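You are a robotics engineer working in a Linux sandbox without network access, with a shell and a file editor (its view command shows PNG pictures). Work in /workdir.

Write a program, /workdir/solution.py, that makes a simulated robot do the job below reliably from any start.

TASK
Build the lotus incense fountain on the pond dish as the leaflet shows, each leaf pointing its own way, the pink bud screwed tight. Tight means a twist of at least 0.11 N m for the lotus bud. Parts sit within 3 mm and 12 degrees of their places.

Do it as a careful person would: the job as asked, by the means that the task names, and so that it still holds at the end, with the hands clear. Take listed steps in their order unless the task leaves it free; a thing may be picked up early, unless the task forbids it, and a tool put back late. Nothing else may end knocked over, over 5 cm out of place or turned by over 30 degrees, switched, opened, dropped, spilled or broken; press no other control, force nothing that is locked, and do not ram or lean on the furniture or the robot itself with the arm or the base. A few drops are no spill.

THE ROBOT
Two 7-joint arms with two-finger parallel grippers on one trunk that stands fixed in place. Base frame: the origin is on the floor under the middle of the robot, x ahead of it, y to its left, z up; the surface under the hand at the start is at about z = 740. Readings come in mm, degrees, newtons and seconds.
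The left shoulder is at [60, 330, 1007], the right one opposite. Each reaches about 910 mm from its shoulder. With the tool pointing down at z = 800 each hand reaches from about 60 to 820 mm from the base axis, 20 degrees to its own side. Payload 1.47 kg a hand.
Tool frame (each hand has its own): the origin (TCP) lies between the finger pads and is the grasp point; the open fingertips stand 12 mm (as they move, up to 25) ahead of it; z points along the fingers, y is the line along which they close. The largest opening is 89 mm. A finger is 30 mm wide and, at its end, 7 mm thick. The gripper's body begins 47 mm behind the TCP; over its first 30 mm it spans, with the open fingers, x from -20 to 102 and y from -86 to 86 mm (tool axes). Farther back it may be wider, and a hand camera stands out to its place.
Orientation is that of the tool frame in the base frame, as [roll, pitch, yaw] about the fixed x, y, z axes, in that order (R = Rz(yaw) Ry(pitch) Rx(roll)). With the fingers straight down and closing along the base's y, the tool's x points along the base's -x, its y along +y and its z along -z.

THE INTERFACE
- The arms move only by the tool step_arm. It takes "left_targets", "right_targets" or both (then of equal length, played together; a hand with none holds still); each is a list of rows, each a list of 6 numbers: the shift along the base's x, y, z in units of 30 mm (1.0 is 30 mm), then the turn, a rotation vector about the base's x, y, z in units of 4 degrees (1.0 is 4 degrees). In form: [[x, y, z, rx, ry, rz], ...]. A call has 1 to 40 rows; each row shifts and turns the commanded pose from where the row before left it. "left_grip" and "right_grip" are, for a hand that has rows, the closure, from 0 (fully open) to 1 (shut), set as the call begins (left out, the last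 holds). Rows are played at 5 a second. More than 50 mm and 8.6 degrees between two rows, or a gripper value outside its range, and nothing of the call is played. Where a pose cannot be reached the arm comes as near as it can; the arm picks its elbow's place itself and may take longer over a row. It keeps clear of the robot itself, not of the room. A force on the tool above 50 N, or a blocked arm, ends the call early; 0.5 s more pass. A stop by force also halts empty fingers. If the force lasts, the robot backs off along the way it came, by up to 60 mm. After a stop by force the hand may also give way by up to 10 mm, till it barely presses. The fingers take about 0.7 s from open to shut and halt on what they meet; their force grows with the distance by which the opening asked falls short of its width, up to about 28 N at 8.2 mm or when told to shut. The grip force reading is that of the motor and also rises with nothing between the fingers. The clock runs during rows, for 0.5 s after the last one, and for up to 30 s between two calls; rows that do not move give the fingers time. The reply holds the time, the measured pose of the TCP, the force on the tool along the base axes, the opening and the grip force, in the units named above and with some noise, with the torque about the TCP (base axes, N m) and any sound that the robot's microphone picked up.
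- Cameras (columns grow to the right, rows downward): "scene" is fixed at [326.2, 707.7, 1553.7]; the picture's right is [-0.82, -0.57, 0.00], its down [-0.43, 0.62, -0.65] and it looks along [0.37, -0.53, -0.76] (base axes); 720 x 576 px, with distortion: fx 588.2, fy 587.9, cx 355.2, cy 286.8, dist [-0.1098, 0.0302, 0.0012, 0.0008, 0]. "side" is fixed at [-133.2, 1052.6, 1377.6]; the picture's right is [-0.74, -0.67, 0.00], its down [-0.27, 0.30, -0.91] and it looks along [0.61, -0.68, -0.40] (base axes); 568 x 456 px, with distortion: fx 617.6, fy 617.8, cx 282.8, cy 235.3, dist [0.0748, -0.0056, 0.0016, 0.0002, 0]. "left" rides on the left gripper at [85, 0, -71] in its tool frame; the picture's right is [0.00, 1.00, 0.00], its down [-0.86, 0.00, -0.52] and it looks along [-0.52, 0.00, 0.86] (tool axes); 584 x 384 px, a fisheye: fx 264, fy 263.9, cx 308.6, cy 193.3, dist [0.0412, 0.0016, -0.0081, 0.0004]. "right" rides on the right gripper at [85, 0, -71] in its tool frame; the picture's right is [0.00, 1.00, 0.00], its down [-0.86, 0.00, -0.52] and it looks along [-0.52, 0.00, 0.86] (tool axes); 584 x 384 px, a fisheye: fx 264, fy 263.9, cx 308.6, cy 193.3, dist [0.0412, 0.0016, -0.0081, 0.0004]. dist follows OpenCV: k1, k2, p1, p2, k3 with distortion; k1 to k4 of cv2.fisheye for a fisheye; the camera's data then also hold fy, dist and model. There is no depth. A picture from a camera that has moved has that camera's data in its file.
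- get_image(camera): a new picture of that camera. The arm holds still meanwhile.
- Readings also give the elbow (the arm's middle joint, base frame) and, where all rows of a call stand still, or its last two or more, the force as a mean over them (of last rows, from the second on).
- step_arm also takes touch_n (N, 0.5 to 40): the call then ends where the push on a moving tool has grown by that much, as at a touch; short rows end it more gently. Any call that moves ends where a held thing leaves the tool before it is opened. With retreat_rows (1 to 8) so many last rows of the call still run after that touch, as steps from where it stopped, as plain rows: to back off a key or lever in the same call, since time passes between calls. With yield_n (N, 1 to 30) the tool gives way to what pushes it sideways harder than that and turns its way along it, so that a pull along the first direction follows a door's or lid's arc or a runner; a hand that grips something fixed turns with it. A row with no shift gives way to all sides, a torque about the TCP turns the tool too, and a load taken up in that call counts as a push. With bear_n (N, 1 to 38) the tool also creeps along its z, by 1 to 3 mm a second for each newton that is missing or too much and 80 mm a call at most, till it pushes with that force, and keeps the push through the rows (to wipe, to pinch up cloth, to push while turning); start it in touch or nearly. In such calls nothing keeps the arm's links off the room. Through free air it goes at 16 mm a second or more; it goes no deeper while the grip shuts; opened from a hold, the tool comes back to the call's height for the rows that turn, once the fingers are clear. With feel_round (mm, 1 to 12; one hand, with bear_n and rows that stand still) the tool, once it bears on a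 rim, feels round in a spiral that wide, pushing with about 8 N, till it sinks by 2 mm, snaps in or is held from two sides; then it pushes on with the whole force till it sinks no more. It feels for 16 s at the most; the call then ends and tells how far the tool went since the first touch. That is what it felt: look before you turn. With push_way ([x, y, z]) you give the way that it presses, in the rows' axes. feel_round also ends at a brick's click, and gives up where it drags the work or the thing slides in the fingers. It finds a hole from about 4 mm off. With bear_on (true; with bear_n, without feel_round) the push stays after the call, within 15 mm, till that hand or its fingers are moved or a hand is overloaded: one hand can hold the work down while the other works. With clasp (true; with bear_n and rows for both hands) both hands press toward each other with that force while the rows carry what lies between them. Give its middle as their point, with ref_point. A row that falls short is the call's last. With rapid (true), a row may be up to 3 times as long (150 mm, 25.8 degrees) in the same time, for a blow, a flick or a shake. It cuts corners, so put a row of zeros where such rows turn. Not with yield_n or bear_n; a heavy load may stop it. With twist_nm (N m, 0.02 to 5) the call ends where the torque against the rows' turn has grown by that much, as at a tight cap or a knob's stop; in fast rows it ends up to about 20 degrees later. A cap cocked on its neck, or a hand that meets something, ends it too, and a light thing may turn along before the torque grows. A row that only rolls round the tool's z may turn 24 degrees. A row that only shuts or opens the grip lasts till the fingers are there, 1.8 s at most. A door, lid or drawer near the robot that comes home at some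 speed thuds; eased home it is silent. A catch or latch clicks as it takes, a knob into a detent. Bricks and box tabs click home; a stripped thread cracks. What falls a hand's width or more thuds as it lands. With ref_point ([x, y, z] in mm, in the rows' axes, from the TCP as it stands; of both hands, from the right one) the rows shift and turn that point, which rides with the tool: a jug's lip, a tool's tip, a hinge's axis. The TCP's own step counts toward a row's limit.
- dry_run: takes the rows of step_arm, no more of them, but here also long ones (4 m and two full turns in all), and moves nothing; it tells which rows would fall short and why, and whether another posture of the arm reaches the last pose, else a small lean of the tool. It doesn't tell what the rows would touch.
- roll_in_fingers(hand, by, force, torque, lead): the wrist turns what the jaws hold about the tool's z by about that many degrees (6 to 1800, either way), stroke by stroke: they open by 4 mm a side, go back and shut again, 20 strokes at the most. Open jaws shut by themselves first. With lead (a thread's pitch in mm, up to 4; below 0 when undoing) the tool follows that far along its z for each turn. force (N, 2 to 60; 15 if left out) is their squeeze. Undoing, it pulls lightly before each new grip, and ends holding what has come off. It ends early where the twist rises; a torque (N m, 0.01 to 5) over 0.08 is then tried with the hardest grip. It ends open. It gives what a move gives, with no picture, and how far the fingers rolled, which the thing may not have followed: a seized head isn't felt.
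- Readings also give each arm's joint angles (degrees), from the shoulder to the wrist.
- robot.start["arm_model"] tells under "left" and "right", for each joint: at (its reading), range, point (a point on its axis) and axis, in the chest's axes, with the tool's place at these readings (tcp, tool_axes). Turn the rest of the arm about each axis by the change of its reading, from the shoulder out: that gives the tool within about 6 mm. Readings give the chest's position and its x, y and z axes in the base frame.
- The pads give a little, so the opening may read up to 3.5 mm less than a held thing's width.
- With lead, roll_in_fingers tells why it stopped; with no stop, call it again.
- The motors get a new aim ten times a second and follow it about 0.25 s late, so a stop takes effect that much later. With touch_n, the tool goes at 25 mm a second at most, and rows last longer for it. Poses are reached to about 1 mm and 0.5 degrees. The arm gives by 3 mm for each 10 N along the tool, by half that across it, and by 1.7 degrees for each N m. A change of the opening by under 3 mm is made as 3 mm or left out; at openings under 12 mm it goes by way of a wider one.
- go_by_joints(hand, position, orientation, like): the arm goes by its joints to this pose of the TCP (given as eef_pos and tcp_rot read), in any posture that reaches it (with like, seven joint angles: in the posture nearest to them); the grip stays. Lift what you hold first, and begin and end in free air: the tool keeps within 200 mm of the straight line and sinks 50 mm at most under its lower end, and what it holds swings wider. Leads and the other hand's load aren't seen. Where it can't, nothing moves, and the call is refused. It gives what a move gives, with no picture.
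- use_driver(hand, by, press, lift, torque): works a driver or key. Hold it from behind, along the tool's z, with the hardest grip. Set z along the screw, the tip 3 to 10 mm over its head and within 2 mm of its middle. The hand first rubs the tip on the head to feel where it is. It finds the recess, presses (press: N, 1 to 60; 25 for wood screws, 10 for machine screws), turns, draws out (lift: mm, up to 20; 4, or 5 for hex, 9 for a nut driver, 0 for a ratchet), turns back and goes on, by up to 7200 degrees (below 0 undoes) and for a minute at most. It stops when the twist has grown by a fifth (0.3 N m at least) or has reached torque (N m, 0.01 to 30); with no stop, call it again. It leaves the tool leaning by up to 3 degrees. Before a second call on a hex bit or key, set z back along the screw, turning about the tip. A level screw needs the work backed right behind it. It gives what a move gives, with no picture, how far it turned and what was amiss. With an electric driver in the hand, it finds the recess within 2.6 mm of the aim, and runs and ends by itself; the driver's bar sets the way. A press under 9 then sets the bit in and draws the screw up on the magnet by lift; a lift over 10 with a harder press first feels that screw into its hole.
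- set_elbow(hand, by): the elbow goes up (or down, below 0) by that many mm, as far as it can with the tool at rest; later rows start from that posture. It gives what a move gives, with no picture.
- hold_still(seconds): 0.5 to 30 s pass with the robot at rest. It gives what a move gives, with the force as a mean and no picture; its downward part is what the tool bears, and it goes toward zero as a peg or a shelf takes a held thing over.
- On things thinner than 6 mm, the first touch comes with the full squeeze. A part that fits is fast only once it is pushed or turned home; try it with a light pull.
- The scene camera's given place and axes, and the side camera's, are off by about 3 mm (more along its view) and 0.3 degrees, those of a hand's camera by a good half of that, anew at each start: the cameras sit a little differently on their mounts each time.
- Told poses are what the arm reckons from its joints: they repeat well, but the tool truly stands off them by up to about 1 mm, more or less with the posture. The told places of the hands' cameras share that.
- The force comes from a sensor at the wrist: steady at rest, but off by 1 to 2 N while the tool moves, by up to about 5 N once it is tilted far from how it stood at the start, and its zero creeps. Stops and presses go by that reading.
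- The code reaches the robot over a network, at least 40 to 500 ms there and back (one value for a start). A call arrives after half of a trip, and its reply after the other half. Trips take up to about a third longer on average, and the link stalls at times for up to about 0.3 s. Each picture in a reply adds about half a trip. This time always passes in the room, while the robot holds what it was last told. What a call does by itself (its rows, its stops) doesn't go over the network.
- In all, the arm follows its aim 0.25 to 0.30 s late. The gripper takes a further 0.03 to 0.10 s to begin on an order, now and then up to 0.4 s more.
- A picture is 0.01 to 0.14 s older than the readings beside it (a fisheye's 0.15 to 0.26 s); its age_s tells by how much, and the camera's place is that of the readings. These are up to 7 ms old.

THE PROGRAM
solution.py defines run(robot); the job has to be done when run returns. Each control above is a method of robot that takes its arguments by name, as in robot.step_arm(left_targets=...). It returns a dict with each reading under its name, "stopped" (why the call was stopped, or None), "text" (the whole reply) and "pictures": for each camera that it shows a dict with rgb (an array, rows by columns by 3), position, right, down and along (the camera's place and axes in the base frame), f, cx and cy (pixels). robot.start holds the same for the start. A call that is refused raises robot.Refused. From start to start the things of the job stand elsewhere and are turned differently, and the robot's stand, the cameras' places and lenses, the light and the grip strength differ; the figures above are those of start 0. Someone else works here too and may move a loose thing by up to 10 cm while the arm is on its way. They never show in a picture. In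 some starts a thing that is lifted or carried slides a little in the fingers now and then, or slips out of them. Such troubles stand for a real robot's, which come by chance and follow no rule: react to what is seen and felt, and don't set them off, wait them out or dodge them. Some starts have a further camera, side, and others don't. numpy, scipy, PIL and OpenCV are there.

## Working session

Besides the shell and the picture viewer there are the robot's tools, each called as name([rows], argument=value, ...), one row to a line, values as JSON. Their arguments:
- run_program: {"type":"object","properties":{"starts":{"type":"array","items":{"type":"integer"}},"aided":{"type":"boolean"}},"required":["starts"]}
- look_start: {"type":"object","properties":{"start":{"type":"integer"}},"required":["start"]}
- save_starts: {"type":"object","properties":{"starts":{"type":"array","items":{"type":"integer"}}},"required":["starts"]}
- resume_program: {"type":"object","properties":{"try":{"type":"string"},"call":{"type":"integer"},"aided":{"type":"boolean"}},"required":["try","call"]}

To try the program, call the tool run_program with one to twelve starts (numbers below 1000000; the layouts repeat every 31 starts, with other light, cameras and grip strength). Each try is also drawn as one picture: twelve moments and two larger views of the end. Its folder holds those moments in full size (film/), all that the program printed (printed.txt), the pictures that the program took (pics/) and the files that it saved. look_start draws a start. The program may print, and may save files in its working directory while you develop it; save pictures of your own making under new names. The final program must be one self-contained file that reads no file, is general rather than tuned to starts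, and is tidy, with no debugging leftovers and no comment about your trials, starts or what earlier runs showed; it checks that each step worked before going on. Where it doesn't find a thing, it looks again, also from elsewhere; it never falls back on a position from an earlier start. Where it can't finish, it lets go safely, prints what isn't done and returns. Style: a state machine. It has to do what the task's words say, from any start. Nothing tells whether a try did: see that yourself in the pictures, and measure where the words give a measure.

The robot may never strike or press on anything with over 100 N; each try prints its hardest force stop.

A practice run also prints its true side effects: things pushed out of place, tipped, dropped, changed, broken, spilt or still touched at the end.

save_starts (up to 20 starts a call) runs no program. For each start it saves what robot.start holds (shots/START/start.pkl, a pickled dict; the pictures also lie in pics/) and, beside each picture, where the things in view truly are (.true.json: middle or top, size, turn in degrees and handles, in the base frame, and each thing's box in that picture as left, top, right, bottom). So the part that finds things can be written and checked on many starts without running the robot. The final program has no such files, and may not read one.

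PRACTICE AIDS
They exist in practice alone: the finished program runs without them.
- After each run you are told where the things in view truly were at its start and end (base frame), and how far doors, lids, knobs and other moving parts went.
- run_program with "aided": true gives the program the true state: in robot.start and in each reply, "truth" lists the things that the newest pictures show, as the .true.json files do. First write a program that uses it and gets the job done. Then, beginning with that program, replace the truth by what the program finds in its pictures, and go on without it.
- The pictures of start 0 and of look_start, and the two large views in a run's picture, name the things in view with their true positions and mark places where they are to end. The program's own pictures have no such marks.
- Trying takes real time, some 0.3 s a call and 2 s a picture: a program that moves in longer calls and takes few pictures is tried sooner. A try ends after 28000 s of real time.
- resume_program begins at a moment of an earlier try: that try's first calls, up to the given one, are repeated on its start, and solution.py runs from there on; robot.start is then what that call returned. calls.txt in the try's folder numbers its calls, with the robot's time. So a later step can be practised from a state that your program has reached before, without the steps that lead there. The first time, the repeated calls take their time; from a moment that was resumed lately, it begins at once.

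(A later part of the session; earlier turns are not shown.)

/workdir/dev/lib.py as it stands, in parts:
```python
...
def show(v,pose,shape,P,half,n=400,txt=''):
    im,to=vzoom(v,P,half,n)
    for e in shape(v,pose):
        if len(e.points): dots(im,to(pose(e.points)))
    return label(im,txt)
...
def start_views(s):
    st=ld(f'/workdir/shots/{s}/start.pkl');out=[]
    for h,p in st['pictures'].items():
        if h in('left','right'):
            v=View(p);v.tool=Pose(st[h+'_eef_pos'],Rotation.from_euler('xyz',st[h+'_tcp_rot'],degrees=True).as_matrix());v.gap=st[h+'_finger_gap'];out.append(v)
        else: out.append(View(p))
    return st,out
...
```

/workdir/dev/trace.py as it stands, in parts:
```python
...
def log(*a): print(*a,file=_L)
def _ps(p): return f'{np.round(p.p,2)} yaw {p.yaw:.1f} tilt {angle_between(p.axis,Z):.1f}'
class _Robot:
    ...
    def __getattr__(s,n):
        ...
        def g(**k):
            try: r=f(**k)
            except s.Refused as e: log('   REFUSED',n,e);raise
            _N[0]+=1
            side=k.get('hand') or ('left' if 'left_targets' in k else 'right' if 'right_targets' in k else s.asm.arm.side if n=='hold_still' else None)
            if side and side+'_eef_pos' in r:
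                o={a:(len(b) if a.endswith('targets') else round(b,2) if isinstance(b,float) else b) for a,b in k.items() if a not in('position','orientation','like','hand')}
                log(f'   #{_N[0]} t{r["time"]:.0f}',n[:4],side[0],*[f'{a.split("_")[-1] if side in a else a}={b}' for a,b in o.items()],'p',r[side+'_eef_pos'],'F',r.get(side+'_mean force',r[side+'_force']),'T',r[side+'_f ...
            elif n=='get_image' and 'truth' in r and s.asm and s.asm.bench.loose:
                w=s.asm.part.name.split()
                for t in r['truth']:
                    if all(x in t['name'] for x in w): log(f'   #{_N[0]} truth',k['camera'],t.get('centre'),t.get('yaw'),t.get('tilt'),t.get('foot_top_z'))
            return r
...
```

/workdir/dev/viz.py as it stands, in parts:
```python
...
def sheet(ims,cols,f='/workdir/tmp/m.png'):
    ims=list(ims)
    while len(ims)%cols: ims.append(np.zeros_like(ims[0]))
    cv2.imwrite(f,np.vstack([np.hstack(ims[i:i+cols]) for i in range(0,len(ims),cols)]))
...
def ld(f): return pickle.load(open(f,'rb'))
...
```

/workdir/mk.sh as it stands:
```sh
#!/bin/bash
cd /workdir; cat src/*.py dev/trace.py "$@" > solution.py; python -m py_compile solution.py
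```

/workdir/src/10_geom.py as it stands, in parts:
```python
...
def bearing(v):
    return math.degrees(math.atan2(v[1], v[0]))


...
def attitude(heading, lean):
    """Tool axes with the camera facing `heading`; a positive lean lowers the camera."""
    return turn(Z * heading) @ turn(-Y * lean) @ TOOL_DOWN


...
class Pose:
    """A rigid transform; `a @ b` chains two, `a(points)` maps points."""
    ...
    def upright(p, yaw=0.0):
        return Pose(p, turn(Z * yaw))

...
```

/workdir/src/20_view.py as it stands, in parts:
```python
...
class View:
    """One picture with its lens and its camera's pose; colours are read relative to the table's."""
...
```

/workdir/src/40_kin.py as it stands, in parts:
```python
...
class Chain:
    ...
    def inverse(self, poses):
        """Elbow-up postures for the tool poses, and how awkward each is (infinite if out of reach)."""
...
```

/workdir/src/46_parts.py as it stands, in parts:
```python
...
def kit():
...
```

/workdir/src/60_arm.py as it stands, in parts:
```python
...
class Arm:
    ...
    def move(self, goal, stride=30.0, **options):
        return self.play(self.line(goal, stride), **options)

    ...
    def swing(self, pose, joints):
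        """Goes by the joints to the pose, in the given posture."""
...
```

run_program(starts=[3,4], aided=true)

```text
start 3: the program ran to its end; ended at 413 s after 201 calls; force stops 0; side effects: lotus leaf1 is still touched; picture: runs/008_start3/film.png
truly, at the start (base frame, mm): pond frog middle [588.0, -309.0, 762.0], turned -35.0 degrees; red bead middle [404.0, -216.0, 748.0], turned -67.0 degrees; green lotus leaf middle [430.0, 13.0, 753.0], turned 62.0 degrees; black bead middle [637.0, 30.0, 748.0], turned -90.0 degrees; yellow lotus leaf middle [694.0, -424.0, 753.0], turned -136.0 degrees; blue bead middle [530.0, -4.0, 748.0], turned 23.0 degrees; white lotus leaf middle [589.0, 282.0, 753.0], turned 81.0 degrees; lotus bud middle [550.0, 66.0, 754.0], turned -141.0 degrees; pond dish middle [610.0, -130.0, 828.0], turned -90.0 degrees
truly, at the end (base frame, mm): pond frog middle [565.0, -160.0, 778.0], turned -90.0 degrees; green lotus leaf middle [611.0, -98.0, 800.0], turned 90.0 degrees; black bead middle [610.0, -130.0, 823.0], turned -68.0 degrees; yellow lotus leaf middle [693.0, -424.0, 1034.0], turned -136.0 degrees; blue bead middle [530.0, -4.0, 748.0], turned 23.0 degrees; white lotus leaf middle [589.0, 282.0, 753.0], turned 81.0 degrees; lotus bud middle [550.0, 66.0, 754.0], turned -141.0 degrees; leaflet middle [835.0, -110.0, 873.0], turned -89.0 degrees; blue hoop middle [545.0, 495.0, 746.0], turned -90.0 degrees; pond dish middle [610.0, -130.0, 828.0], turned -90.0 degrees; mould collar middle [660.0, 390.0, 754.0], turned -90.0 degrees
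GRASP: the red bead has moved
CARRY: the arm finds no clear way
Not done: the yellow leaf is not in its place.
Not done: the blue bead is not in its place.
Not done: the white leaf is not in its place.
Not done: the bud is not in its place.

start 4: the program ran to its end; ended at 184 s after 87 calls; force stops 0; side effects: lotus bead0 is still touched; picture: runs/008_start4/film.png
truly, at the start (base frame, mm): pond frog middle [636.0, -175.0, 762.0], turned -67.0 degrees; red bead middle [490.0, -124.0, 748.0], turned 162.0 degrees; green lotus leaf middle [605.0, 348.0, 753.0], turned 85.0 degrees; black bead middle [664.0, 206.0, 748.0], turned 106.0 degrees; yellow lotus leaf middle [379.0, -24.0, 753.0], turned 117.0 degrees; blue bead middle [477.0, 5.0, 748.0], turned 59.0 degrees; white lotus leaf middle [560.0, 211.0, 753.0], turned -140.0 degrees; lotus bud middle [389.0, 339.0, 754.0], turned 43.0 degrees; pond dish middle [610.0, 20.0, 828.0], turned -90.0 degrees
truly, at the end (base frame, mm): pond frog middle [565.0, -9.0, 778.0], turned -90.0 degrees; red bead middle [490.0, -125.0, 1036.0], turned 162.0 degrees; green lotus leaf middle [605.0, 348.0, 753.0], turned 85.0 degrees; black bead middle [664.0, 206.0, 748.0], turned 106.0 degrees; yellow lotus leaf middle [379.0, -24.0, 753.0], turned 117.0 degrees; blue bead middle [477.0, 5.0, 748.0], turned 59.0 degrees; white lotus leaf middle [560.0, 211.0, 753.0], turned -140.0 degrees; lotus bud middle [389.0, 339.0, 754.0], turned 43.0 degrees; pond dish middle [610.0, 20.0, 828.0], turned -90.0 degrees
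CARRY: the arm finds no clear way
Not done: the red bead is not in its place.
Not done: the green leaf is not in its place.
Not done: the black bead is not in its place.
Not done: the yellow leaf is not in its place.
Not done: the blue bead is not in its place.
Not done: the white leaf is not in its place.
Not done: the bud is not in its place.
```

```bash
cd /workdir; sed -n 1,135p runs/008_start3/log.txt | grep -v "go_b" | cut -c1-190; echo ...; tail -12 runs/008_start3/log.txt | cut -c1-300; tail -6 runs/008_start4/log.txt | cut -c1-300
```

```text
== SURVEY frog (after call 0, cpu 0)
   #3 truth left [588.0, -309.0, 762.0] -35.0 0 [740.0, 784.0]
   #4 truth right [588.0, -309.0, 762.0] -35.0 0 [740.0, 784.0]
   #5 truth scene [588.0, -309.0, 762.0] -35.0 0 [740.0, 784.0]
   #6 truth side [588.0, -309.0, 762.0] -35.0 0 [740.0, 784.0]
  fit camera_mount [2, 6] x [ 2.13  0.41 -0.17 -0.06  0.11  0.11] sup 0.99 [ 387.97   49.73 1091.06] yaw -180.0 tilt 179.8
  fit camera_mount [3, 7] x [-0.41  2.16  1.4  -0.05 -0.04 -0.01] sup 1.00 [ 453.07 -370.63 1019.22] yaw -180.0 tilt 179.9
== MEASURE_DISH frog (after call 6, cpu 9)
  fit measure_dish [6, 7, 8, 9] x [-11.2   -5.4   -0.26   0.  ] sup 0.68 [ 611.3  -130.4   739.74] yaw 0.0 tilt 0.0
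  fit measure_dish [6, 7, 8, 9] x [-0.11 -0.16 -0.26  0.  ] sup 0.71 [ 611.2  -130.56  739.48] yaw 0.0 tilt 0.0
  fit measure_dish [6, 7, 8, 9] x [ 0.03 -0.16 -0.25  0.  ] sup 0.72 [ 611.23 -130.72  739.23] yaw 0.0 tilt 0.0
   #8 truth right [588.0, -309.0, 762.0] -35.0 0 [740.0, 784.0]
   #11 truth right [588.0, -309.0, 762.0] -35.0 0 [740.0, 784.0]
  fit measure_dish [10, 11] x [-1.28  1.61  0.33  0.  ] sup 0.92 [ 609.95 -129.11  739.56] yaw 0.0 tilt 0.0
   #15 truth right [588.0, -309.0, 762.0] -35.0 0 [740.0, 784.0]
   #18 truth right [588.0, -309.0, 762.0] -35.0 0 [740.0, 784.0]
   #21 truth right [588.0, -309.0, 762.0] -35.0 0 [740.0, 784.0]
  fit measure_dish [12, 13, 14] x [ 0.42 -0.58  0.83  0.  ] sup 0.96 [ 610.28 -129.8   740.44] yaw 0.2 tilt 0.0
   #26 truth left [588.0, -309.0, 762.0] -35.0 0 [740.0, 784.0]
   #29 truth left [588.0, -309.0, 762.0] -35.0 0 [740.0, 784.0]
   #31 truth left [588.0, -309.0, 762.0] -35.0 0 [740.0, 784.0]
  fit measure_dish [15, 16, 17] x [ 0.2  -0.68  0.56  0.  ] sup 0.88 [ 610.05 -129.9   740.17] yaw 0.2 tilt 0.0
== SEARCH frog (after call 32, cpu 13)
   #33 truth left [588.0, -309.0, 762.0] -35.0 0 [740.0, 784.0]
   #34 truth right [588.0, -309.0, 762.0] -35.0 0 [740.0, 784.0]
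   #35 truth scene [588.0, -309.0, 762.0] -35.0 0 [740.0, 784.0]
   #36 truth side [588.0, -309.0, 762.0] -35.0 0 [740.0, 784.0]
== INSPECT frog (after call 36, cpu 17)
   #38 truth right [588.0, -309.0, 762.0] -35.0 0 [740.0, 784.0]
  recognise [22] frog sup 0.69 [ 588.45 -308.48  740.5 ] yaw -125.7 tilt 0.0
  plan 1.93 right (18, 6.3, 16.66, True, 0.13333333333333333) 230 None
== GRASP frog (after call 38, cpu 18)
   #39 t92 step r targets=2 grip=0.43 p [604.8, -296.3, 860.5] F [0.28, 0.38, 0.32] T [-0.06, 0.05, -0.03] gap 50.7  right joints allow a turn about the tool's z of=[50.0, -360.0]
   #41 truth right [588.0, -309.0, 762.0] -35.0 0 [740.0, 784.0]
  fit refit [23] x [0.17 0.15 0.1  0.05] sup 0.65 [ 588.62 -308.33  740.6 ] yaw -125.6 tilt 0.0
  fit refit [22, 23] x [0.07 0.07 0.05 0.16] sup 0.66 [ 588.52 -308.41  740.55] yaw -125.5 tilt 0.0
   #42 t100 step r targets=14 touch_n=6 p [589.1, -309.6, 781.6] F [-0.4, 0.1, 1.2] T [-0.07, -0.08, -0.01] gap 50.7  right joints allow a turn about the tool's z of=[130.0, -280.0]
   #43 truth right [588.0, -309.0, 762.0] -35.0 0 [740.0, 784.0]
  fit refit [24] x [ 0.59 -1.64  1.18  1.62] sup 0.48 [ 589.11 -310.05  741.73] yaw -123.9 tilt 0.0
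  fit refit [22, 23, 24] x [ 0.13 -0.26  0.44  0.3 ] sup 0.56 [ 588.65 -308.67  740.99] yaw -125.2 tilt 0.0
   #44 t102 step r targets=1 p [588.9, -310.0, 782.4] F [-0.7, -0.3, 1.4] T [-0.03, -0.12, -0.04] gap 50.7  right joints allow a turn about the tool's z of=[130.0, -280.0]
   #45 t103 step r targets=2 grip=0.77 p [589.0, -310.0, 782.4] F [-0.31, 0.04, 1.43] T [-0.04, -0.07, -0.03] gap 33.6  right joints allow a turn about the tool's z of=[130.0, -280.0]
   #46 truth right [589.0, -309.0, 762.0] -35.0 0 [740.0, 784.0]
  fit fit_hold [25] x [ 0.56 -0.29 -0.92 -1.04  1.35] sup 0.48 [ 589.2  -308.79  741.82] yaw -123.8 tilt 1.1
   #47 t106 step r targets=6 p [588.6, -310.6, 853.6] F [-0.4, -0.1, 0.5] T [-0.04, -0.07, -0.03] gap 33.6  right joints allow a turn about the tool's z of=[120.0, -280.0]
== CARRY frog (after call 47, cpu 18)
   #49 truth right [564.0, -160.0, 848.0] -90.0 0 [825.0, 870.0]
  fit fit_hold [26] x [-1.19  0.15  1.23  0.09 -0.49] sup 0.56 [ 565.22 -158.94  826.52] yaw -179.0 tilt 0.9
== MOUNT frog (after call 49, cpu 19)
   #50 t111 step r targets=2 p [563.6, -160.9, 809.9] F [0.1, 0.5, 0.2] T [-0.1, 0.03, -0.03] gap 33.6  right joints allow a turn about the tool's z of=[60.0, -360.0]
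   #51 t115 step r targets=16 touch_n=2.5 p [563.7, -160.9, 798.5] F [-0.1, 0.4, 0.9] T [-0.06, 0.0, -0.03] gap 33.6 STOP stopped in row 16 (right hand): the force on the tool changed by as 
   #52 t116 step r targets=2 grip=0.5 p [563.7, -160.9, 798.5] F [0.0, 0.27, 0.9] T [-0.07, -0.01, -0.03] gap 44.8  right joints allow a turn about the tool's z of=[60.0, -360.0]
   #53 t118 step r targets=5 p [563.1, -160.9, 868.2] F [-0.1, 0.1, 0.3] T [-0.02, 0.01, -0.01] gap 44.8  right joints allow a turn about the tool's z of=[50.0, -360.0]
   #54 t120 step r targets=2 grip=0.0 p [563.7, -160.8, 869.1] F [-0.12, 0.21, 0.75] T [-0.03, 0.0, -0.02] gap 88.7  right joints allow a turn about the tool's z of=[50.0, -360.0]
== VERIFY frog (after call 54, cpu 19)
   #56 truth right [404.0, -216.0, 748.0] -67.0 0 [740.0, 757.0]
  fit verify [27] x [-0.53 -1.25  0.96  0.5 ] sup 0.66 [ 563.86 -161.22  757.4 ] yaw -179.3 tilt 0.0
  fit verify [27] x [ 0.77  0.25  0.12 -0.13] sup 0.67 [ 610.62 -128.97  739.73] yaw 0.1 tilt 0.0
== SEARCH red bead (after call 56, cpu 19)
   #58 truth left [404.0, -216.0, 748.0] -67.0 0 [740.0, 757.0]
   #59 truth right [404.0, -216.0, 748.0] -67.0 0 [740.0, 757.0]
   #60 truth scene [404.0, -216.0, 748.0] -67.0 0 [740.0, 757.0]
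   #61 truth side [404.0, -216.0, 748.0] -67.0 0 [740.0, 757.0]
== INSPECT red bead (after call 61, cpu 23)
   #63 truth right [404.0, -216.0, 748.0] -67.0 0 [740.0, 757.0]
  recognise [32] red bead sup 0.77 [ 402.95 -215.46  739.77] yaw -3.1 tilt 0.0
  plan 0.68 left (38, 12, 5, True, 0) 0 None
== GRASP red bead (after call 64, cpu 24)
   #65 t141 step l targets=2 grip=0.52 p [329.8, 330.2, 1040.2] F [-0.19, -0.27, -0.2] T [0.03, -0.04, 0.0] gap 42.8  left joints allow a turn about the tool's z of=[360.0, -130.0]
   #67 truth left [404.0, -216.0, 748.0] -67.0 0 [740.0, 757.0]
  fit refit [33] x [ 1.81 -0.64 -0.09 -0.38] sup 0.87 [ 404.76 -216.1   739.68] yaw -3.5 tilt 0.0
  fit refit [33] x [ 1.82 -0.64 -0.1  -0.37] sup 0.87 [ 404.77 -216.1   739.67] yaw -3.5 tilt 0.0
   #68 t151 step l targets=15 touch_n=6 p [399.2, -215.0, 770.8] F [-0.2, -0.2, -0.1] T [0.03, -0.04, 0.01] gap 42.8  left joints allow a turn about the tool's z of=[110.0, -300.0]
   #69 truth left [431.0, -141.0, 748.0] -70.0 0 [740.0, 757.0]
  fit refit [34] x [-0.68 -0.16 -0.1  -0.  ] sup 0.07 [ 404.09 -216.26  739.57] yaw -3.5 tilt 0.0
  SETBACK the red bead has moved
== RECOVER red bead (after call 69, cpu 24)
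   #70 t153 step l targets=2 p [398.9, -215.1, 820.4] F [-0.2, 0.2, 0.0] T [-0.02, -0.02, -0.03] gap 42.8  left joints allow a turn about the tool's z of=[100.0, -310.0]
   #71 t154 step l targets=2 grip=0.0 p [399.1, -214.9, 821.2] F [-0.18, -0.18, -0.08] T [0.03, -0.02, 0.01] gap 88.7  left joints allow a turn about the tool's z of=[100.0, -310.0]
== SEARCH red bead (after call 71, cpu 24)
   #73 truth left [431.0, -141.0, 748.0] -70.0 0 [740.0, 757.0]
   #74 truth right [431.0, -141.0, 748.0] -70.0 0 [740.0, 757.0]
   #75 truth scene [431.0, -141.0, 748.0] -70.0 0 [740.0, 757.0]
   #76 truth side [431.0, -141.0, 748.0] -70.0 0 [740.0, 757.0]
== INSPECT red bead (after call 76, cpu 28)
   #78 truth right [431.0, -141.0, 748.0] -70.0 0 [740.0, 757.0]
  recognise [39] red bead sup 0.97 [ 430.88 -138.9   739.16] yaw 1.2 tilt 0.0
  plan 0.64 left (38, 12, 5, True, 0) 10 None
== GRASP red bead (after call 79, cpu 29)
   #80 t174 step l targets=2 grip=0.52 p [329.8, 329.8, 1040.0] F [0.34, -0.26, 0.01] T [0.05, 0.04, 0.0] gap 42.0  left joints allow a turn about the tool's z of=[360.0, -130.0]
   #82 truth left [431.0, -141.0, 748.0] -70.0 0 [740.0, 757.0]
  fit refit [40] x [ 1.19 -1.48  0.12  0.02] sup 0.93 [ 432.07 -140.38  739.28] yaw 1.3 tilt 0.0
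  fit refit [40] x [ 1.08 -1.48  0.19  0.02] sup 0.94 [ 431.96 -140.38  739.35] yaw 1.3 tilt 0.0
   #83 t184 step l targets=14 touch_n=6 p [426.8, -141.6, 771.3] F [-0.2, -0.2, 0.1] T [0.02, -0.02, 0.01] gap 42.0  left joints allow a turn about the tool's z of=[120.0, -290.0]
   #84 truth left [431.0, -141.0, 748.0] -70.0 0 [740.0, 757.0]
  fit refit [41] x [-2.04 -0.54  1.68 -0.12] sup 0.71 [ 429.91 -140.92  741.02] yaw 1.1 tilt 0.0
  fit refit [40, 41] x [-1.96 -0.45  1.65 -0.  ] sup 0.81 [ 430.   -140.83  740.99] yaw 1.3 tilt 0.0
   #85 t186 step l targets=1 p [425.2, -141.7, 772.0] F [-0.2, -0.2, -0.1] T [0.03, -0.02, 0.0] gap 42.0  left joints allow a turn about the tool's z of=[120.0, -290.0]
   #86 t187 step l targets=1 p [423.7, -141.9, 773.1] F [-0.1, -0.1, -0.1] T [0.01, -0.02, 0.0] gap 42.0  left joints allow a turn about the tool's z of=[120.0, -290.0]
   #87 t188 step l targets=1 p [425.0, -142.6, 772.8] F [0.0, -0.1, 0.3] T [0.0, 0.03, 0.01] gap 42.0  left joints allow a turn about the tool's z of=[120.0, -290.0]
   #88 t189 step l targets=1 p [424.3, -141.0, 772.0] F [-0.1, -0.1, -0.2] T [0.01, -0.02, -0.01] gap 42.0  left joints allow a turn about the tool's z of=[120.0, -290.0]
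   #89 t190 step l targets=2 grip=0.86 p [424.4, -141.2, 772.3] F [-0.06, -0.11, 0.04] T [0.02, -0.01, 0.0] gap 24.9  left joints allow a turn about the tool's z of=[120.0, -290.0]
   #90 truth left [430.0, -140.0, 749.0] -70.0 0 [740.0, 757.0]
...
   #194 t405 step r targets=1 p [710.7, -400.7, 780.2] F [0.8, 0.6, -2.0] T [-0.19, -0.04, -0.09] gap 38.4  right joints allow a turn about the tool's z of=[340.0, -100.0]
   #195 t406 step r targets=1 p [710.0, -401.8, 779.4] F [0.7, 0.7, -1.8] T [-0.2, -0.03, -0.09] gap 38.4  right joints allow a turn about the tool's z of=[340.0, -100.0]
   #196 t407 step r targets=2 grip=0.9 p [709.9, -401.7, 779.5] F [0.76, 0.67, -1.83] T [-0.21, -0.02, -0.1] gap 20.7  right joints allow a turn about the tool's z of=[340.0, -100.0]
   #197 truth right [694.0, -424.0, 754.0] -136.0 0 [740.0, 767.0]
  fit fit_hold [72] x [-0.16  0.16 -0.58 -0.16 -0.28] sup 0.89 [ 713.44 -404.8   741.05] yaw -135.5 tilt 0.2
   #198 t410 step r targets=6 p [709.6, -401.3, 849.9] F [1.0, 1.0, -2.6] T [-0.22, -0.01, -0.13] gap 20.7  right joints allow a turn about the tool's z of=[340.0, -90.0]
== CARRY yellow leaf (after call 198, cpu 44)
   REFUSED go_by_joints it found no way there; nothing moved
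   #199 t413 go_b r p [709.0, -401.7, 1059.0] F [0.6, 0.8, -2.6] T [-0.21, -0.05, -0.1] gap 20.7 
   REFUSED go_by_joints it found no way there; nothing moved
  SETBACK the arm finds no clear way
== RECOVER yellow leaf (after call 199, cpu 44)
   #85 t182 step l targets=6 p [483.0, -126.2, 843.2] F [0.0, -0.2, -0.1] T [0.04, 0.01, 0.01] gap 24.3  left joints allow a turn about the tool's z of=[110.0, -310.0]
== CARRY red bead (after call 85, cpu 24)
   #86 t184 go_b l p [482.7, -126.5, 1059.8] F [0.1, 0.0, -0.4] T [0.01, 0.03, -0.03] gap 24.3 
   REFUSED go_by_joints it found no way there; nothing moved
  SETBACK the arm finds no clear way
== RECOVER red bead (after call 86, cpu 25)
```

```bash
cd /workdir && sed -i "s/if a not in _KEYS and 'mean force' not in a/if a not in _KEYS and 'mean force' not in a and 'joints allow' not in a/; s/log('   REFUSED',n,e)/log('   REFUSED',n,e,{a:np.round(b,1) if isinstance(b,list) else b for a,b in k.items()},[a.joints for a in s.asm.bench.arms])/" dev/trace.py
cat > lg.sh <<'EOF'
#!/bin/bash
sed -E 's/ +(left|right) joints allow.*//' /workdir/runs/$1_start$2/log.txt | cut -c1-${3:-170}
EOF
chmod +x lg.sh; ./lg.sh 008 3 | sed -n 136,225p | grep -v "go_b\|truth scene\|truth side\|grip=0.0"; python - <<'EOF'
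import sys;sys.path.insert(0,'dev')
from lib import *
st,_=start_views(4)
print(st['arm_model']['left']['range'],st['arm_model']['right']['range'])
EOF
cat > dev/x1.py <<'EOF'
RESUME=('/workdir/runs/008_start4',85)
EOF
./mk.sh dev/x1.py
```

```text
  fit fit_hold [42] x [ 0.02 -0.14 -0.05 -0.86 -0.03] sup 0.65 [ 430.24 -140.23  741.17] yaw 1.3 tilt 0.9
   #91 t193 step l targets=6 p [424.0, -141.2, 842.1] F [-0.4, 0.2, 0.0] T [-0.02, -0.03, -0.03] gap 24.9
== CARRY red bead (after call 91, cpu 29)
   #95 truth left [610.0, -129.0, 950.0] -51.0 0 [941.0, 959.0]
  fit fit_hold [43] x [ 0.16  0.15 -0.24 -0.06  0.02] sup 0.65 [ 609.33 -129.57  943.  ] yaw 20.2 tilt 0.9
== MOUNT red bead (after call 95, cpu 30)
   #96 t200 step l targets=1 p [605.3, -132.9, 953.5] F [-0.2, -0.1, 0.6] T [-0.02, 0.02, -0.01] gap 24.9
   #97 t201 step l targets=1 p [605.2, -132.3, 951.3] F [-0.2, 0.2, 0.1] T [-0.02, 0.0, -0.03] gap 24.9
   #98 t202 step l targets=1 p [604.9, -132.5, 952.3] F [-0.1, 0.2, 0.2] T [-0.03, 0.01, -0.03] gap 24.9
   #99 t203 step l targets=1 p [605.9, -133.0, 953.3] F [-0.3, 0.2, 0.0] T [-0.03, -0.02, -0.04] gap 24.9
   #100 t209 step l targets=25 touch_n=3 p [605.4, -133.1, 922.6] F [-0.3, 0.1, 0.3] T [-0.04, 0.0, -0.03] gap 24.9
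   #101 t214 step l targets=24 touch_n=6 p [605.3, -132.9, 805.5] F [-0.3, 0.1, 0.2] T [-0.02, -0.01, -0.03] gap 24.9
   #102 t216 step l targets=8 touch_n=2.5 p [605.5, -133.2, 802.1] F [-0.2, -0.2, 0.9] T [0.01, -0.01, -0.01] gap 24.9 STOP stopped in row 6 (left hand): the force on the
   #103 t218 step l targets=2 grip=0.59 p [605.4, -133.2, 802.1] F [-0.31, -0.19, 0.46] T [0.01, -0.02, -0.01] gap 36.9
   #104 t221 step l targets=12 p [605.7, -133.1, 973.3] F [-0.1, 0.3, -0.2] T [-0.04, -0.01, -0.05] gap 36.9
== VERIFY red bead (after call 105, cpu 30)
   #108 truth left [430.0, 13.0, 753.0] 62.0 0 [740.0, 767.0]
  fit verify [44] x [0.62 0.03 0.61 0.62] sup 0.65 [ 610.68 -129.87  770.78] yaw 20.8 tilt 0.0
  fit verify [44] x [ 0.37 -0.78  0.25 -0.43] sup 0.66 [ 610.22 -130.    739.85] yaw -0.2 tilt 0.0
== SEARCH green leaf (after call 108, cpu 30)
   #110 truth left [430.0, 13.0, 753.0] 62.0 0 [740.0, 767.0]
   #111 truth right [430.0, 13.0, 753.0] 62.0 0 [740.0, 767.0]
== INSPECT green leaf (after call 113, cpu 33)
   #115 truth left [430.0, 13.0, 753.0] 62.0 0 [740.0, 767.0]
  recognise [49] green leaf sup 0.97 [414.99 -15.25 740.23] yaw 61.9 tilt 0.0
  plan 1.53 left (38, 13, 12, True, 0) 300 None
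== GRASP green leaf (after call 115, cpu 35)
   #116 t248 step l targets=2 grip=0.56 p [407.1, 9.9, 831.7] F [0.23, -0.07, 0.16] T [0.0, 0.02, 0.01] gap 38.8
   #118 truth left [430.0, 13.0, 753.0] 62.0 0 [740.0, 767.0]
  fit refit [50] x [-0.04  0.22 -0.29  0.03] sup 0.95 [414.96 -15.04 739.94] yaw 62.0 tilt 0.0
  fit refit [49, 50] x [ 0.05  0.1  -0.24  0.04] sup 0.96 [415.05 -15.16 739.99] yaw 62.0 tilt 0.0
   #119 t255 step l targets=15 touch_n=6 p [410.3, -15.7, 778.7] F [-0.1, 0.0, 0.0] T [0.0, 0.0, -0.01] gap 38.8
   #120 truth left [430.0, 13.0, 753.0] 62.0 0 [740.0, 767.0]
  fit refit [51] x [-1.17  0.24  0.61 -0.17] sup 0.82 [413.81 -14.88 740.6 ] yaw 61.8 tilt 0.0
  fit refit [49, 50, 51] x [-0.16  0.13  0.17 -0.21] sup 0.91 [414.8  -14.99 740.16] yaw 61.8 tilt 0.0
   #121 t257 step l targets=1 p [410.4, -15.4, 778.8] F [0.0, 0.2, 0.1] T [-0.02, 0.01, -0.02] gap 38.8
   #122 t258 step l targets=1 p [409.5, -14.7, 779.9] F [0.1, 0.1, 0.2] T [-0.01, 0.02, -0.01] gap 38.8
   #123 t259 step l targets=1 p [410.3, -15.4, 779.8] F [0.1, 0.3, 0.2] T [-0.03, 0.04, -0.02] gap 38.8
   #124 t260 step l targets=1 p [409.3, -14.9, 778.8] F [0.0, 0.2, 0.4] T [-0.03, 0.04, -0.02] gap 38.8
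   #125 t262 step l targets=2 grip=0.9 p [409.3, -14.9, 778.7] F [-0.06, 0.16, 0.35] T [-0.03, 0.03, -0.01] gap 20.7
   #126 truth left [430.0, 14.0, 754.0] 62.0 0 [740.0, 767.0]
  fit fit_hold [52] x [ 1.27 -0.98 -2.01  0.33  0.11] sup 0.78 [412.65 -15.58 741.13] yaw 61.9 tilt 0.3
   #127 t265 step l targets=6 p [409.6, -14.8, 848.9] F [0.1, 0.1, -1.0] T [-0.03, 0.02, -0.02] gap 20.7
== CARRY green leaf (after call 127, cpu 35)
   #130 truth left [610.0, -97.0, 956.0] 90.0 0 [942.0, 969.0]
  fit fit_hold [53] x [-0.34  0.43  0.57 -0.19  0.59] sup 0.89 [ 608.74 -130.7   942.98] yaw 90.7 tilt 0.1
== MOUNT green leaf (after call 130, cpu 35)
   #131 t271 step l targets=1 p [605.1, -132.6, 960.0] F [0.4, 0.2, -0.7] T [-0.06, 0.09, -0.01] gap 20.7
   #132 t272 step l targets=1 p [605.2, -132.4, 959.5] F [0.0, 0.2, -0.6] T [-0.07, 0.03, -0.02] gap 20.7
   #133 t274 step l targets=1 p [605.2, -132.5, 959.5] F [0.0, 0.4, -0.8] T [-0.07, 0.02, -0.03] gap 20.7
   #134 t274 step l targets=1 p [605.2, -132.5, 959.5] F [0.0, 0.1, -0.6] T [-0.06, 0.04, -0.01] gap 20.7
   #135 t280 step l targets=24 touch_n=3 p [605.9, -132.8, 930.5] F [0.1, 0.1, -0.4] T [-0.06, 0.05, -0.01] gap 20.7
   #136 t285 step l targets=21 touch_n=6 p [606.3, -132.8, 829.4] F [-0.1, 0.2, -0.6] T [-0.06, 0.05, -0.01] gap 20.7
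   #137 t288 step l targets=7 touch_n=2.5 p [606.2, -132.9, 825.7] F [0.2, 0.0, 0.6] T [-0.02, 0.08, 0.02] gap 20.7 STOP stopped in row 7 (left hand): the force on the to
   #138 t289 step l targets=2 grip=0.63 p [606.2, -132.8, 825.7] F [0.22, 0.08, 0.55] T [-0.02, 0.07, 0.01] gap 32.9
   #139 t292 step l targets=11 p [605.5, -133.0, 980.5] F [0.2, 0.2, 0.3] T [-0.04, 0.06, -0.01] gap 32.9
== VERIFY green leaf (after call 140, cpu 35)
   #143 truth left [637.0, 30.0, 748.0] -90.0 0 [740.0, 757.0]
  fit verify [54] x [ 0.78  1.1   0.76 -0.96] sup 0.85 [ 610.83 -128.8   787.92] yaw 89.3 tilt 0.0
  fit verify [54] x [ 0.11 -0.81  0.1   0.38] sup 0.36 [ 609.96 -130.02  739.71] yaw 0.6 tilt 0.0
== SEARCH black bead (after call 143, cpu 35)
   #145 truth left [637.0, 30.0, 748.0] -90.0 0 [740.0, 757.0]
   #146 truth right [637.0, 30.0, 748.0] -90.0 0 [740.0, 757.0]
== INSPECT black bead (after call 148, cpu 38)
   #150 truth left [637.0, 30.0, 748.0] -90.0 0 [740.0, 757.0]
  recognise [59] black bead sup 0.83 [638.15  29.87 739.06] yaw 0.6 tilt 0.0
  plan 0.40 left (38, 12, 5, True, 0) 240 None
== GRASP black bead (after call 150, cpu 39)
   #151 t319 step l targets=2 grip=0.52 p [654.8, 32.1, 835.9] F [0.11, -0.02, -0.16] T [0.0, -0.01, 0.0] gap 42.8
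[[-175.0, 175.0], [-116.0, 118.0], [-175.0, 175.0], [-3.0, 181.0], [-175.0, 175.0], [-95.0, 178.0], [-175.0, 175.0]] [[-175.0, 175.0], [-116.0, 118.0], [-175.0, 175.0], [-3.0, 181.0], [-175.0, 175.0], [-95.0, 178.0], [-175.0, 175.0]]
```

resume_program(try="008_start4", call=85, aided=true)

```text
start 4: the program ran to its end; ended at 184 s after 2 calls; force stops 0; side effects: lotus bead0 is still touched; picture: runs/009_start4/film.png
truly, at the start (base frame, mm): pond frog middle [636.0, -175.0, 762.0], turned -67.0 degrees; red bead middle [490.0, -124.0, 748.0], turned 162.0 degrees; green lotus leaf middle [605.0, 348.0, 753.0], turned 85.0 degrees; black bead middle [664.0, 206.0, 748.0], turned 106.0 degrees; yellow lotus leaf middle [379.0, -24.0, 753.0], turned 117.0 degrees; blue bead middle [477.0, 5.0, 748.0], turned 59.0 degrees; white lotus leaf middle [560.0, 211.0, 753.0], turned -140.0 degrees; lotus bud middle [389.0, 339.0, 754.0], turned 43.0 degrees; pond dish middle [610.0, 20.0, 828.0], turned -90.0 degrees
truly, at the end (base frame, mm): pond frog middle [565.0, -9.0, 778.0], turned -90.0 degrees; red bead middle [490.0, -125.0, 1036.0], turned 162.0 degrees; green lotus leaf middle [605.0, 348.0, 753.0], turned 85.0 degrees; black bead middle [664.0, 206.0, 748.0], turned 106.0 degrees; yellow lotus leaf middle [379.0, -24.0, 753.0], turned 117.0 degrees; blue bead middle [477.0, 5.0, 748.0], turned 59.0 degrees; white lotus leaf middle [560.0, 211.0, 753.0], turned -140.0 degrees; lotus bud middle [389.0, 339.0, 754.0], turned 43.0 degrees; pond dish middle [610.0, 20.0, 828.0], turned -90.0 degrees
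CARRY: the arm finds no clear way
Not done: the red bead is not in its place.
Not done: the green leaf is not in its place.
Not done: the black bead is not in its place.
Not done: the yellow leaf is not in its place.
Not done: the blue bead is not in its place.
Not done: the white leaf is not in its place.
Not done: the bud is not in its place.
```

```bash
cd /workdir && ./lg.sh 009 4 400; cat > dev/x1.py <<'EOF'
RESUME=('/workdir/runs/008_start4',85)
def EXPERIMENT(A):
    a=A.arm;log(a.joints,_ps(a.pose),bearing(-a.pose.R[:,0]))
    p0=a.aim
    for z in (950,1060):
      for h in (-80,-40,0,40):
        base=Pose((483,-126,z),p0.R)
        a.move(base);log(a.joints)
        g=Pose((605,20,975),attitude(h,38));q=a.chain.inverse([g])[0][0]
        try: a.swing(g,q);log('ok',z,h,a.joints)
        except A.robot.Refused:
            a.move(g);log('by rows',a.joints,q,a.reply['text'])
EOF
./mk.sh dev/x1.py
```

```text
== CARRY red bead (after call 85, cpu 0)
   #86 t184 go_b l p [482.6, -126.5, 1060.3] F [-0.3, 0.1, 0.3] T [0.0, 0.01, -0.01] gap 24.3 
   REFUSED go_by_joints it found no way there; nothing moved {'hand': 'left', 'position': array([ 578.5,   44. , 1060. ]), 'orientation': array([180. ,  38.1,  49.9]), 'like': array([ 14.5,  37.9,   0. ,  54.1,  35. , 103.9,  68.1])} [array([ 56.5,  17.6,   2.8,  88.2, -40.5,  67. , -93.5]), array([  0.9, -41.9,  -0.6, 140.3,  -0.6,  81.6, 135.7])]
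  SETBACK the arm finds no clear way
== RECOVER red bead (after call 86, cpu 1)
```

resume_program(try="008_start4", call=85, aided=true)

```text
start 4: the program ran to its end; ended at 232 s after 21 calls; force stops 0; side effects: lotus bead0 is still touched; picture: runs/010_start4/film.png
truly, at the start (base frame, mm): pond frog middle [636.0, -175.0, 762.0], turned -67.0 degrees; red bead middle [490.0, -124.0, 748.0], turned 162.0 degrees; green lotus leaf middle [605.0, 348.0, 753.0], turned 85.0 degrees; black bead middle [664.0, 206.0, 748.0], turned 106.0 degrees; yellow lotus leaf middle [379.0, -24.0, 753.0], turned 117.0 degrees; blue bead middle [477.0, 5.0, 748.0], turned 59.0 degrees; white lotus leaf middle [560.0, 211.0, 753.0], turned -140.0 degrees; lotus bud middle [389.0, 339.0, 754.0], turned 43.0 degrees; pond dish middle [610.0, 20.0, 828.0], turned -90.0 degrees
truly, at the end (base frame, mm): pond frog middle [733.0, 28.0, 762.0], turned -160.0 degrees; red bead middle [537.0, -68.0, 1000.0], turned 138.0 degrees; green lotus leaf middle [605.0, 348.0, 753.0], turned 85.0 degrees; black bead middle [664.0, 206.0, 748.0], turned 106.0 degrees; yellow lotus leaf middle [379.0, -24.0, 753.0], turned 117.0 degrees; blue bead middle [477.0, 5.0, 748.0], turned 59.0 degrees; white lotus leaf middle [560.0, 211.0, 753.0], turned -140.0 degrees; lotus bud middle [389.0, 339.0, 754.0], turned 43.0 degrees; pond dish middle [606.0, 23.0, 828.0], turned -81.0 degrees; leaflet middle [850.0, 25.0, 873.0], turned -89.0 degrees
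```

```bash
cd /workdir && ./lg.sh 010 4 400
```

```text
[ 55.   31.4   1.8 101.7 -54.4  46.7 -71.5] [ 483.  -126.2  843.2] yaw -166.7 tilt 142.0 13.300000000000017
   #86 t184 step l targets=4 p [481.9, -125.3, 950.4] F [0.0, 0.1, 0.1] T [-0.01, 0.03, -0.02] gap 24.3 
[ 53.4  22.1   5.   98.6 -47.3  56.  -82.4]
   REFUSED go_by_joints it found no way there; nothing moved {'hand': 'left', 'position': array([605.,  20., 975.]), 'orientation': array([-180.,   38.,  100.]), 'like': array([ 21. ,  17.8,   0. , 102.1,  45.1,  48.2,  93.5])} [array([ 53.4,  22.1,   5. ,  98.6, -47.3,  56. , -82.4]), array([  0.9, -41.9,  -0.6, 140.3,  -0.6,  81.6, 135.7])]
   #87 t188 step l targets=13 p [585.3, -3.3, 970.7] F [-0.1, -0.1, -0.1] T [0.06, -0.02, 0.01] gap 24.3  left hand out of reach, approached as far as the arm can=row 12 (row 12: joint 7 at its end (1 is at the shoulder); short by 14.0 mm and 7.0 degrees)
by rows [ -38.5   91.6  107.2  108.5  -89.    68.9 -175.2] [ 20.99  17.78   0.   102.09  45.14  48.15  93.46] time: 188.3
left_eef_pos: [585.3, -3.3, 970.7]
left_tcp_rot: [-180.0, 38.0, 114.4]
left_force: [-0.1, -0.1, -0.1]
left_ft_torque: [0.06, -0.02, 0.01]
left_finger_gap: 24.3
left_grip_force: 28.1
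left_joint angles: [-38.5, 91.6, 107.2, 108.5, -89.0, 68.9, -175.2]
left_elbow: [320.9, 474.0, 1013.8]
left hand out of reach, approached as far as the arm can: row 12 (row 12: joint 7 at its end (1 is at the shoulder); short by 14.0 mm and 7.0 degrees)
right_eef_pos: [329.7, -329.9, 1039.7]
right_tcp_rot: [-179.9, -0.1, -135.0]
right_force: [-0.2, 0.2, 0.2]
right_ft_torque: [-0.02, -0.02, 0.01]
right_finger_gap: 88.8
right_grip_force: 0.1
right_joint angles: [0.9, -41.9, -0.6, 140.3, -0.6, 81.6, 135.6]
right_elbow: [-96.0, -333.0, 1259.9]
left joints allow a turn about the tool's z of: [0.0, -350.0]
chest position: [-0.1, -0.0, 1007.0]
chest axes: [[1.0, 0.0, 0.0], [0.0, 1.0, 0.0], [0.0, 0.0, 1.0]]
   #88 t192 step l targets=13 p [463.0, -149.0, 946.5] F [-0.2, -0.3, 0.1] T [0.02, 0.03, 0.0] gap 24.3 
[  17.1   68.3   90.    81.3 -101.4  114.5  -61.3]
   #89 t198 go_b l p [605.2, 20.1, 975.1] F [-0.3, -0.2, -0.1] T [0.06, -0.04, 0.04] gap 23.7 
ok 950 -40 [ 26.1  10.7   3.9 118.4  23.3  14.8 148.9]
   #90 t201 step l targets=8 p [532.6, -66.0, 959.7] F [-0.2, -0.4, 0.1] T [0.07, 0.01, 0.03] gap 23.7  left hand out of reach, approached as far as the arm can=row 5 (row 5: joint 7 at its end (1 is at the shoulder); short by 4.0 mm and 1.0 degrees)
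[115.7  73.3 -94.7 111.   75.5  50.5 175.5]
   REFUSED go_by_joints it found no way there; nothing moved {'hand': 'left', 'position': array([605.,  20., 975.]), 'orientation': array([180.,  38., 180.]), 'like': array([  33.1,   12.5,    0. ,  112.1,  -43.3,   29.3, -113.4])} [array([115.7,  73.3, -94.7, 111. ,  75.5,  50.5, 175.5]), array([  0.9, -41.9,  -0.6, 140.3,  -0.6,  81.6, 135.7])]
   #91 t204 step l targets=7 p [653.4, 78.2, 984.6] F [-0.2, -0.2, 0.0] T [0.06, -0.01, 0.01] gap 23.7 
by rows [ 92.1  58.4 -90.7 108.2  86.2  51.8 133.6] [  33.06   12.54    0.    112.06  -43.33   29.28 -113.41] time: 203.7
left_eef_pos: [653.4, 78.2, 984.6]
left_tcp_rot: [-180.0, 37.9, 158.7]
left_force: [-0.2, -0.2, 0.0]
left_ft_torque: [0.06, -0.01, 0.01]
left_finger_gap: 23.7
left_grip_force: 28.3
left_joint angles: [92.1, 58.4, -90.7, 108.2, 86.2, 51.8, 133.6]
left_elbow: [103.1, 79.0, 1161.0]
right_eef_pos: [329.7, -329.9, 1039.7]
right_tcp_rot: [-179.9, -0.1, -135.0]
right_force: [-0.1, 0.2, 0.1]
right_ft_torque: [-0.03, 0.0, 0.0]
right_finger_gap: 88.8
right_grip_force: 0.1
right_joint angles: [0.9, -41.9, -0.6, 140.3, -0.5, 81.6, 135.6]
right_elbow: [-96.0, -333.0, 1259.9]
left joints allow a turn about the tool's z of: [310.0, -40.0]
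chest position: [-0.1, -0.0, 1007.0]
chest axes: [[1.0, 0.0, 0.0], [0.0, 1.0, 0.0], [0.0, 0.0, 1.0]]
   #92 t206 step l targets=7 p [532.1, -68.3, 960.2] F [0.1, 0.2, 0.2] T [0.01, 0.05, -0.02] gap 23.7 
[115.9  73.9 -95.  111.   76.2  50.7 175.1]
   REFUSED go_by_joints it found no way there; nothing moved {'hand': 'left', 'position': array([605.,  20., 975.]), 'orientation': array([-180.,   38., -140.]), 'like': array([ 41.6,  25.8,   0. ,  88.6, -41.8,  65.9, -80.6])} [array([115.9,  73.9, -95. , 111. ,  76.2,  50.7, 175.1]), array([  0.9, -41.9,  -0.6, 140.3,  -0.6,  81.6, 135.7])]
   #93 t207 step l targets=7 p [552.3, -43.2, 963.8] F [-0.2, -0.2, 0.3] T [0.05, 0.03, 0.01] gap 23.7  left hand out of reach, approached as far as the arm can=row 2 (row 2: joint 7 at its end (1 is at the shoulder); short by 23.0 mm and 3.0 degrees)
by rows [ 108.9   92.2 -106.6  109.6   89.4   68.7  175.2] [ 41.57  25.78   0.    88.62 -41.82  65.93 -80.62] time: 207.1
left_eef_pos: [552.3, -43.2, 963.8]
left_tcp_rot: [180.0, 37.8, 176.3]
left_force: [-0.2, -0.2, 0.3]
left_ft_torque: [0.05, 0.03, 0.01]
left_finger_gap: 23.7
left_grip_force: 28.2
left_joint angles: [108.9, 92.2, -106.6, 109.6, 89.4, 68.7, 175.2]
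left_elbow: [13.1, 35.8, 1011.1]
left hand out of reach, approached as far as the arm can: row 2 (row 2: joint 7 at its end (1 is at the shoulder); short by 23.0 mm and 3.0 degrees)
right_eef_pos: [329.6, -329.9, 1039.7]
right_tcp_rot: [-179.9, -0.1, -135.0]
right_force: [-0.1, 0.3, 0.3]
right_ft_torque: [-0.04, -0.01, 0.01]
right_finger_gap: 88.8
right_grip_force: 0.0
right_joint angles: [0.9, -41.9, -0.6, 140.3, -0.5, 81.6, 135.6]
right_elbow: [-96.8, -333.2, 1259.9]
left joints allow a turn about the tool's z of: [350.0, 0.0]
chest position: [-0.1, -0.0, 1007.0]
chest axes: [[1.0, 0.0, 0.0], [0.0, 1.0, 0.0], [0.0, 0.0, 1.0]]
   #94 t210 step l targets=7 p [430.9, -188.9, 1048.6] F [-0.1, -0.3, 0.1] T [0.08, 0.01, 0.02] gap 23.7 
[ 121.5   79.9 -110.4  101.4   84.7   70.8  165.5]
   #95 t214 go_b l p [605.3, 20.1, 974.8] F [-0.4, -0.4, -0.2] T [0.08, -0.07, 0.03] gap 23.7 
ok 1060 -80 [ 20.6  17.9   0.4 101.9  44.8  48.4  93.7]
   #96 t217 step l targets=13 p [513.3, -89.5, 1038.5] F [0.1, -0.3, 0.2] T [0.08, 0.05, 0.03] gap 23.7  left hand out of reach, approached as far as the arm can=row 10 (row 10: joint 7 at its end (1 is at the shoulder); short by 4.0 mm and 2.0 degrees)
[ 113.9   80.9 -109.6  104.6   78.6   68.2  175.8]
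   #97 t224 go_b l p [605.5, 20.2, 974.9] F [-0.6, -0.5, 0.2] T [0.11, -0.05, 0.07] gap 23.7 
ok 1060 -40 [ 33.9  10.8  -4.  118.   27.3  15.3 146. ]
   #98 t226 step l targets=8 p [529.0, -71.0, 1027.9] F [-0.1, -0.5, 0.2] T [0.08, 0.04, 0.04] gap 23.7  left hand out of reach, approached as far as the arm can=row 6 (row 6: joint 7 at its end (1 is at the shoulder); short by 26.0 mm and 7.0 degrees)
[ 107.2   92.8 -117.   104.8   88.5   78.9  175.7]
   REFUSED go_by_joints it found no way there; nothing moved {'hand': 'left', 'position': array([605.,  20., 975.]), 'orientation': array([180.,  38., 180.]), 'like': array([  33.1,   12.5,    0. ,  112.1,  -43.3,   29.3, -113.4])} [array([ 107.2,   92.8, -117. ,  104.8,   88.5,   78.9,  175.7]), array([  0.9, -41.9,  -0.6, 140.3,  -0.6,  81.6, 135.7])]
   #99 t228 step l targets=7 p [650.9, 75.4, 942.9] F [-0.3, -0.4, -0.2] T [0.06, -0.03, 0.04] gap 23.7 
by rows [  89.8   89.4 -103.5  111.5  109.9   74.   136.6] [  33.06   12.54    0.    112.06  -43.33   29.28 -113.41] time: 228.5
left_eef_pos: [650.9, 75.4, 942.9]
left_tcp_rot: [179.9, 38.0, 159.8]
left_force: [-0.3, -0.4, -0.2]
left_ft_torque: [0.06, -0.03, 0.04]
left_finger_gap: 23.7
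left_grip_force: 28.1
left_joint angles: [89.8, 89.4, -103.5, 111.5, 109.9, 74.0, 136.6]
left_elbow: [112.0, 36.9, 1023.1]
right_eef_pos: [329.9, -329.5, 1039.7]
right_tcp_rot: [-179.9, -0.1, -135.0]
right_force: [-0.1, 0.3, 0.1]
right_ft_torque: [-0.03, -0.01, 0.0]
right_finger_gap: 88.8
right_grip_force: 0.1
right_joint angles: [0.9, -41.8, -0.5, 140.3, -0.5, 81.5, 135.6]
right_elbow: [-96.0, -333.1, 1260.0]
left joints allow a turn about the tool's z of: [320.0, -40.0]
chest position: [-0.1, -0.0, 1007.0]
chest axes: [[1.0, 0.0, 0.0], [0.0, 1.0, 0.0], [0.0, 0.0, 1.0]]
   #100 t231 step l targets=7 p [529.4, -70.1, 1027.8] F [-0.3, -0.3, 0.0] T [0.06, -0.01, 0.03] gap 23.7 
[ 107.6   92.1 -116.4  105.2   88.1   78.1  175.2]
   REFUSED go_by_joints it found no way there; nothing moved {'hand': 'left', 'position': array([605.,  20., 975.]), 'orientation': array([-180.,   38., -140.]), 'like': array([ 41.6,  25.8,   0. ,  88.6, -41.8,  65.9, -80.6])} [array([ 107.6,   92.1, -116.4,  105.2,   88.1,   78.1,  175.2]), array([  0.9, -41.9,  -0.6, 140.3,  -0.6,  81.6, 135.7])]
   #101 t232 step l targets=7 p [531.3, -68.2, 1025.7] F [0.0, -0.3, 0.2] T [0.05, 0.04, 0.02] gap 23.7  left hand out of reach, approached as far as the arm can=row 1 (row 1: joint 7 at its end (1 is at the shoulder); short by 26.0 mm and 4.0 degrees)
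by rows [ 107.4   92.2 -116.1  105.2   88.2   77.9  175.5] [ 41.57  25.78   0.    88.62 -41.82  65.93 -80.62] time: 231.7
left_eef_pos: [531.3, -68.2, 1025.7]
left_tcp_rot: [180.0, 38.0, 173.5]
left_force: [0.0, -0.3, 0.2]
left_ft_torque: [0.05, 0.04, 0.02]
left_finger_gap: 23.7
left_grip_force: 27.3
left_joint angles: [107.4, 92.2, -116.1, 105.2, 88.2, 77.9, 175.5]
left_elbow: [17.1, 36.1, 1019.0]
left hand out of reach, approached as far as the arm can: row 1 (row 1: joint 7 at its end (1 is at the shoulder); short by 26.0 mm and 4.0 degrees)
right_eef_pos: [329.9, -329.5, 1039.7]
right_tcp_rot: [-179.9, -0.1, -135.0]
right_force: [0.0, 0.4, 0.1]
right_ft_torque: [-0.06, 0.01, 0.0]
right_finger_gap: 88.8
right_grip_force: 0.0
right_joint angles: [0.9, -41.8, -0.5, 140.3, -0.5, 81.5, 135.6]
right_elbow: [-96.0, -333.1, 1260.0]
left joints allow a turn about the tool's z of: [350.0, 0.0]
chest position: [-0.1, -0.0, 1007.0]
chest axes: [[1.0, 0.0, 0.0], [0.0, 1.0, 0.0], [0.0, 0.0, 1.0]]
```

```bash
cd /workdir && cat >> dev/lib.py <<'EOF'
def _fancy(t):
    k=t[0]
    if k=='P':return Pose(t[1],t[2])
    if k=='W':
        v=View.__new__(View);v.__dict__={a:_fancy(b) for a,b in t[1].items()};v.rgb=np.float32(v.rgb);return v
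    if k=='l':return[_fancy(x) for x in t[1]]
    return t[1]
class Views:
    def __init__(s,run,st): s.d=ld(f'/workdir/runs/{run}_start{st}/views.pkl')
    def __getitem__(s,i): return _fancy(s.d[i])
    def __len__(s): return len(s.d)
K={p.name:p for p in kit()}
EOF
cat > dev/t1.py <<'EOF'
from lib import *
V=Views('008',3);ims=[]
for n,ids,pose,h in(('frog',(22,23,24,25),Pose.upright((588.5,-308.4,740.3),-125.5),36),('red bead',(33,40,41,42),Pose((431.3,-140.6,740)),28),('green leaf',(49,50,51,52),Pose.upright((415.05,-15.16,740),62),60)):
    for i in ids: ims.append(show(V[i],pose if i!=33 else Pose((404.3,-216.1,740)),K[n].shape,(pose if i!=33 else Pose((404.3,-216.1,740)))(K[n].middle*(1,1,.7)),h,380,str(i)))
sheet(ims,4)
EOF
python dev/t1.py
```

```text
(no output)
```

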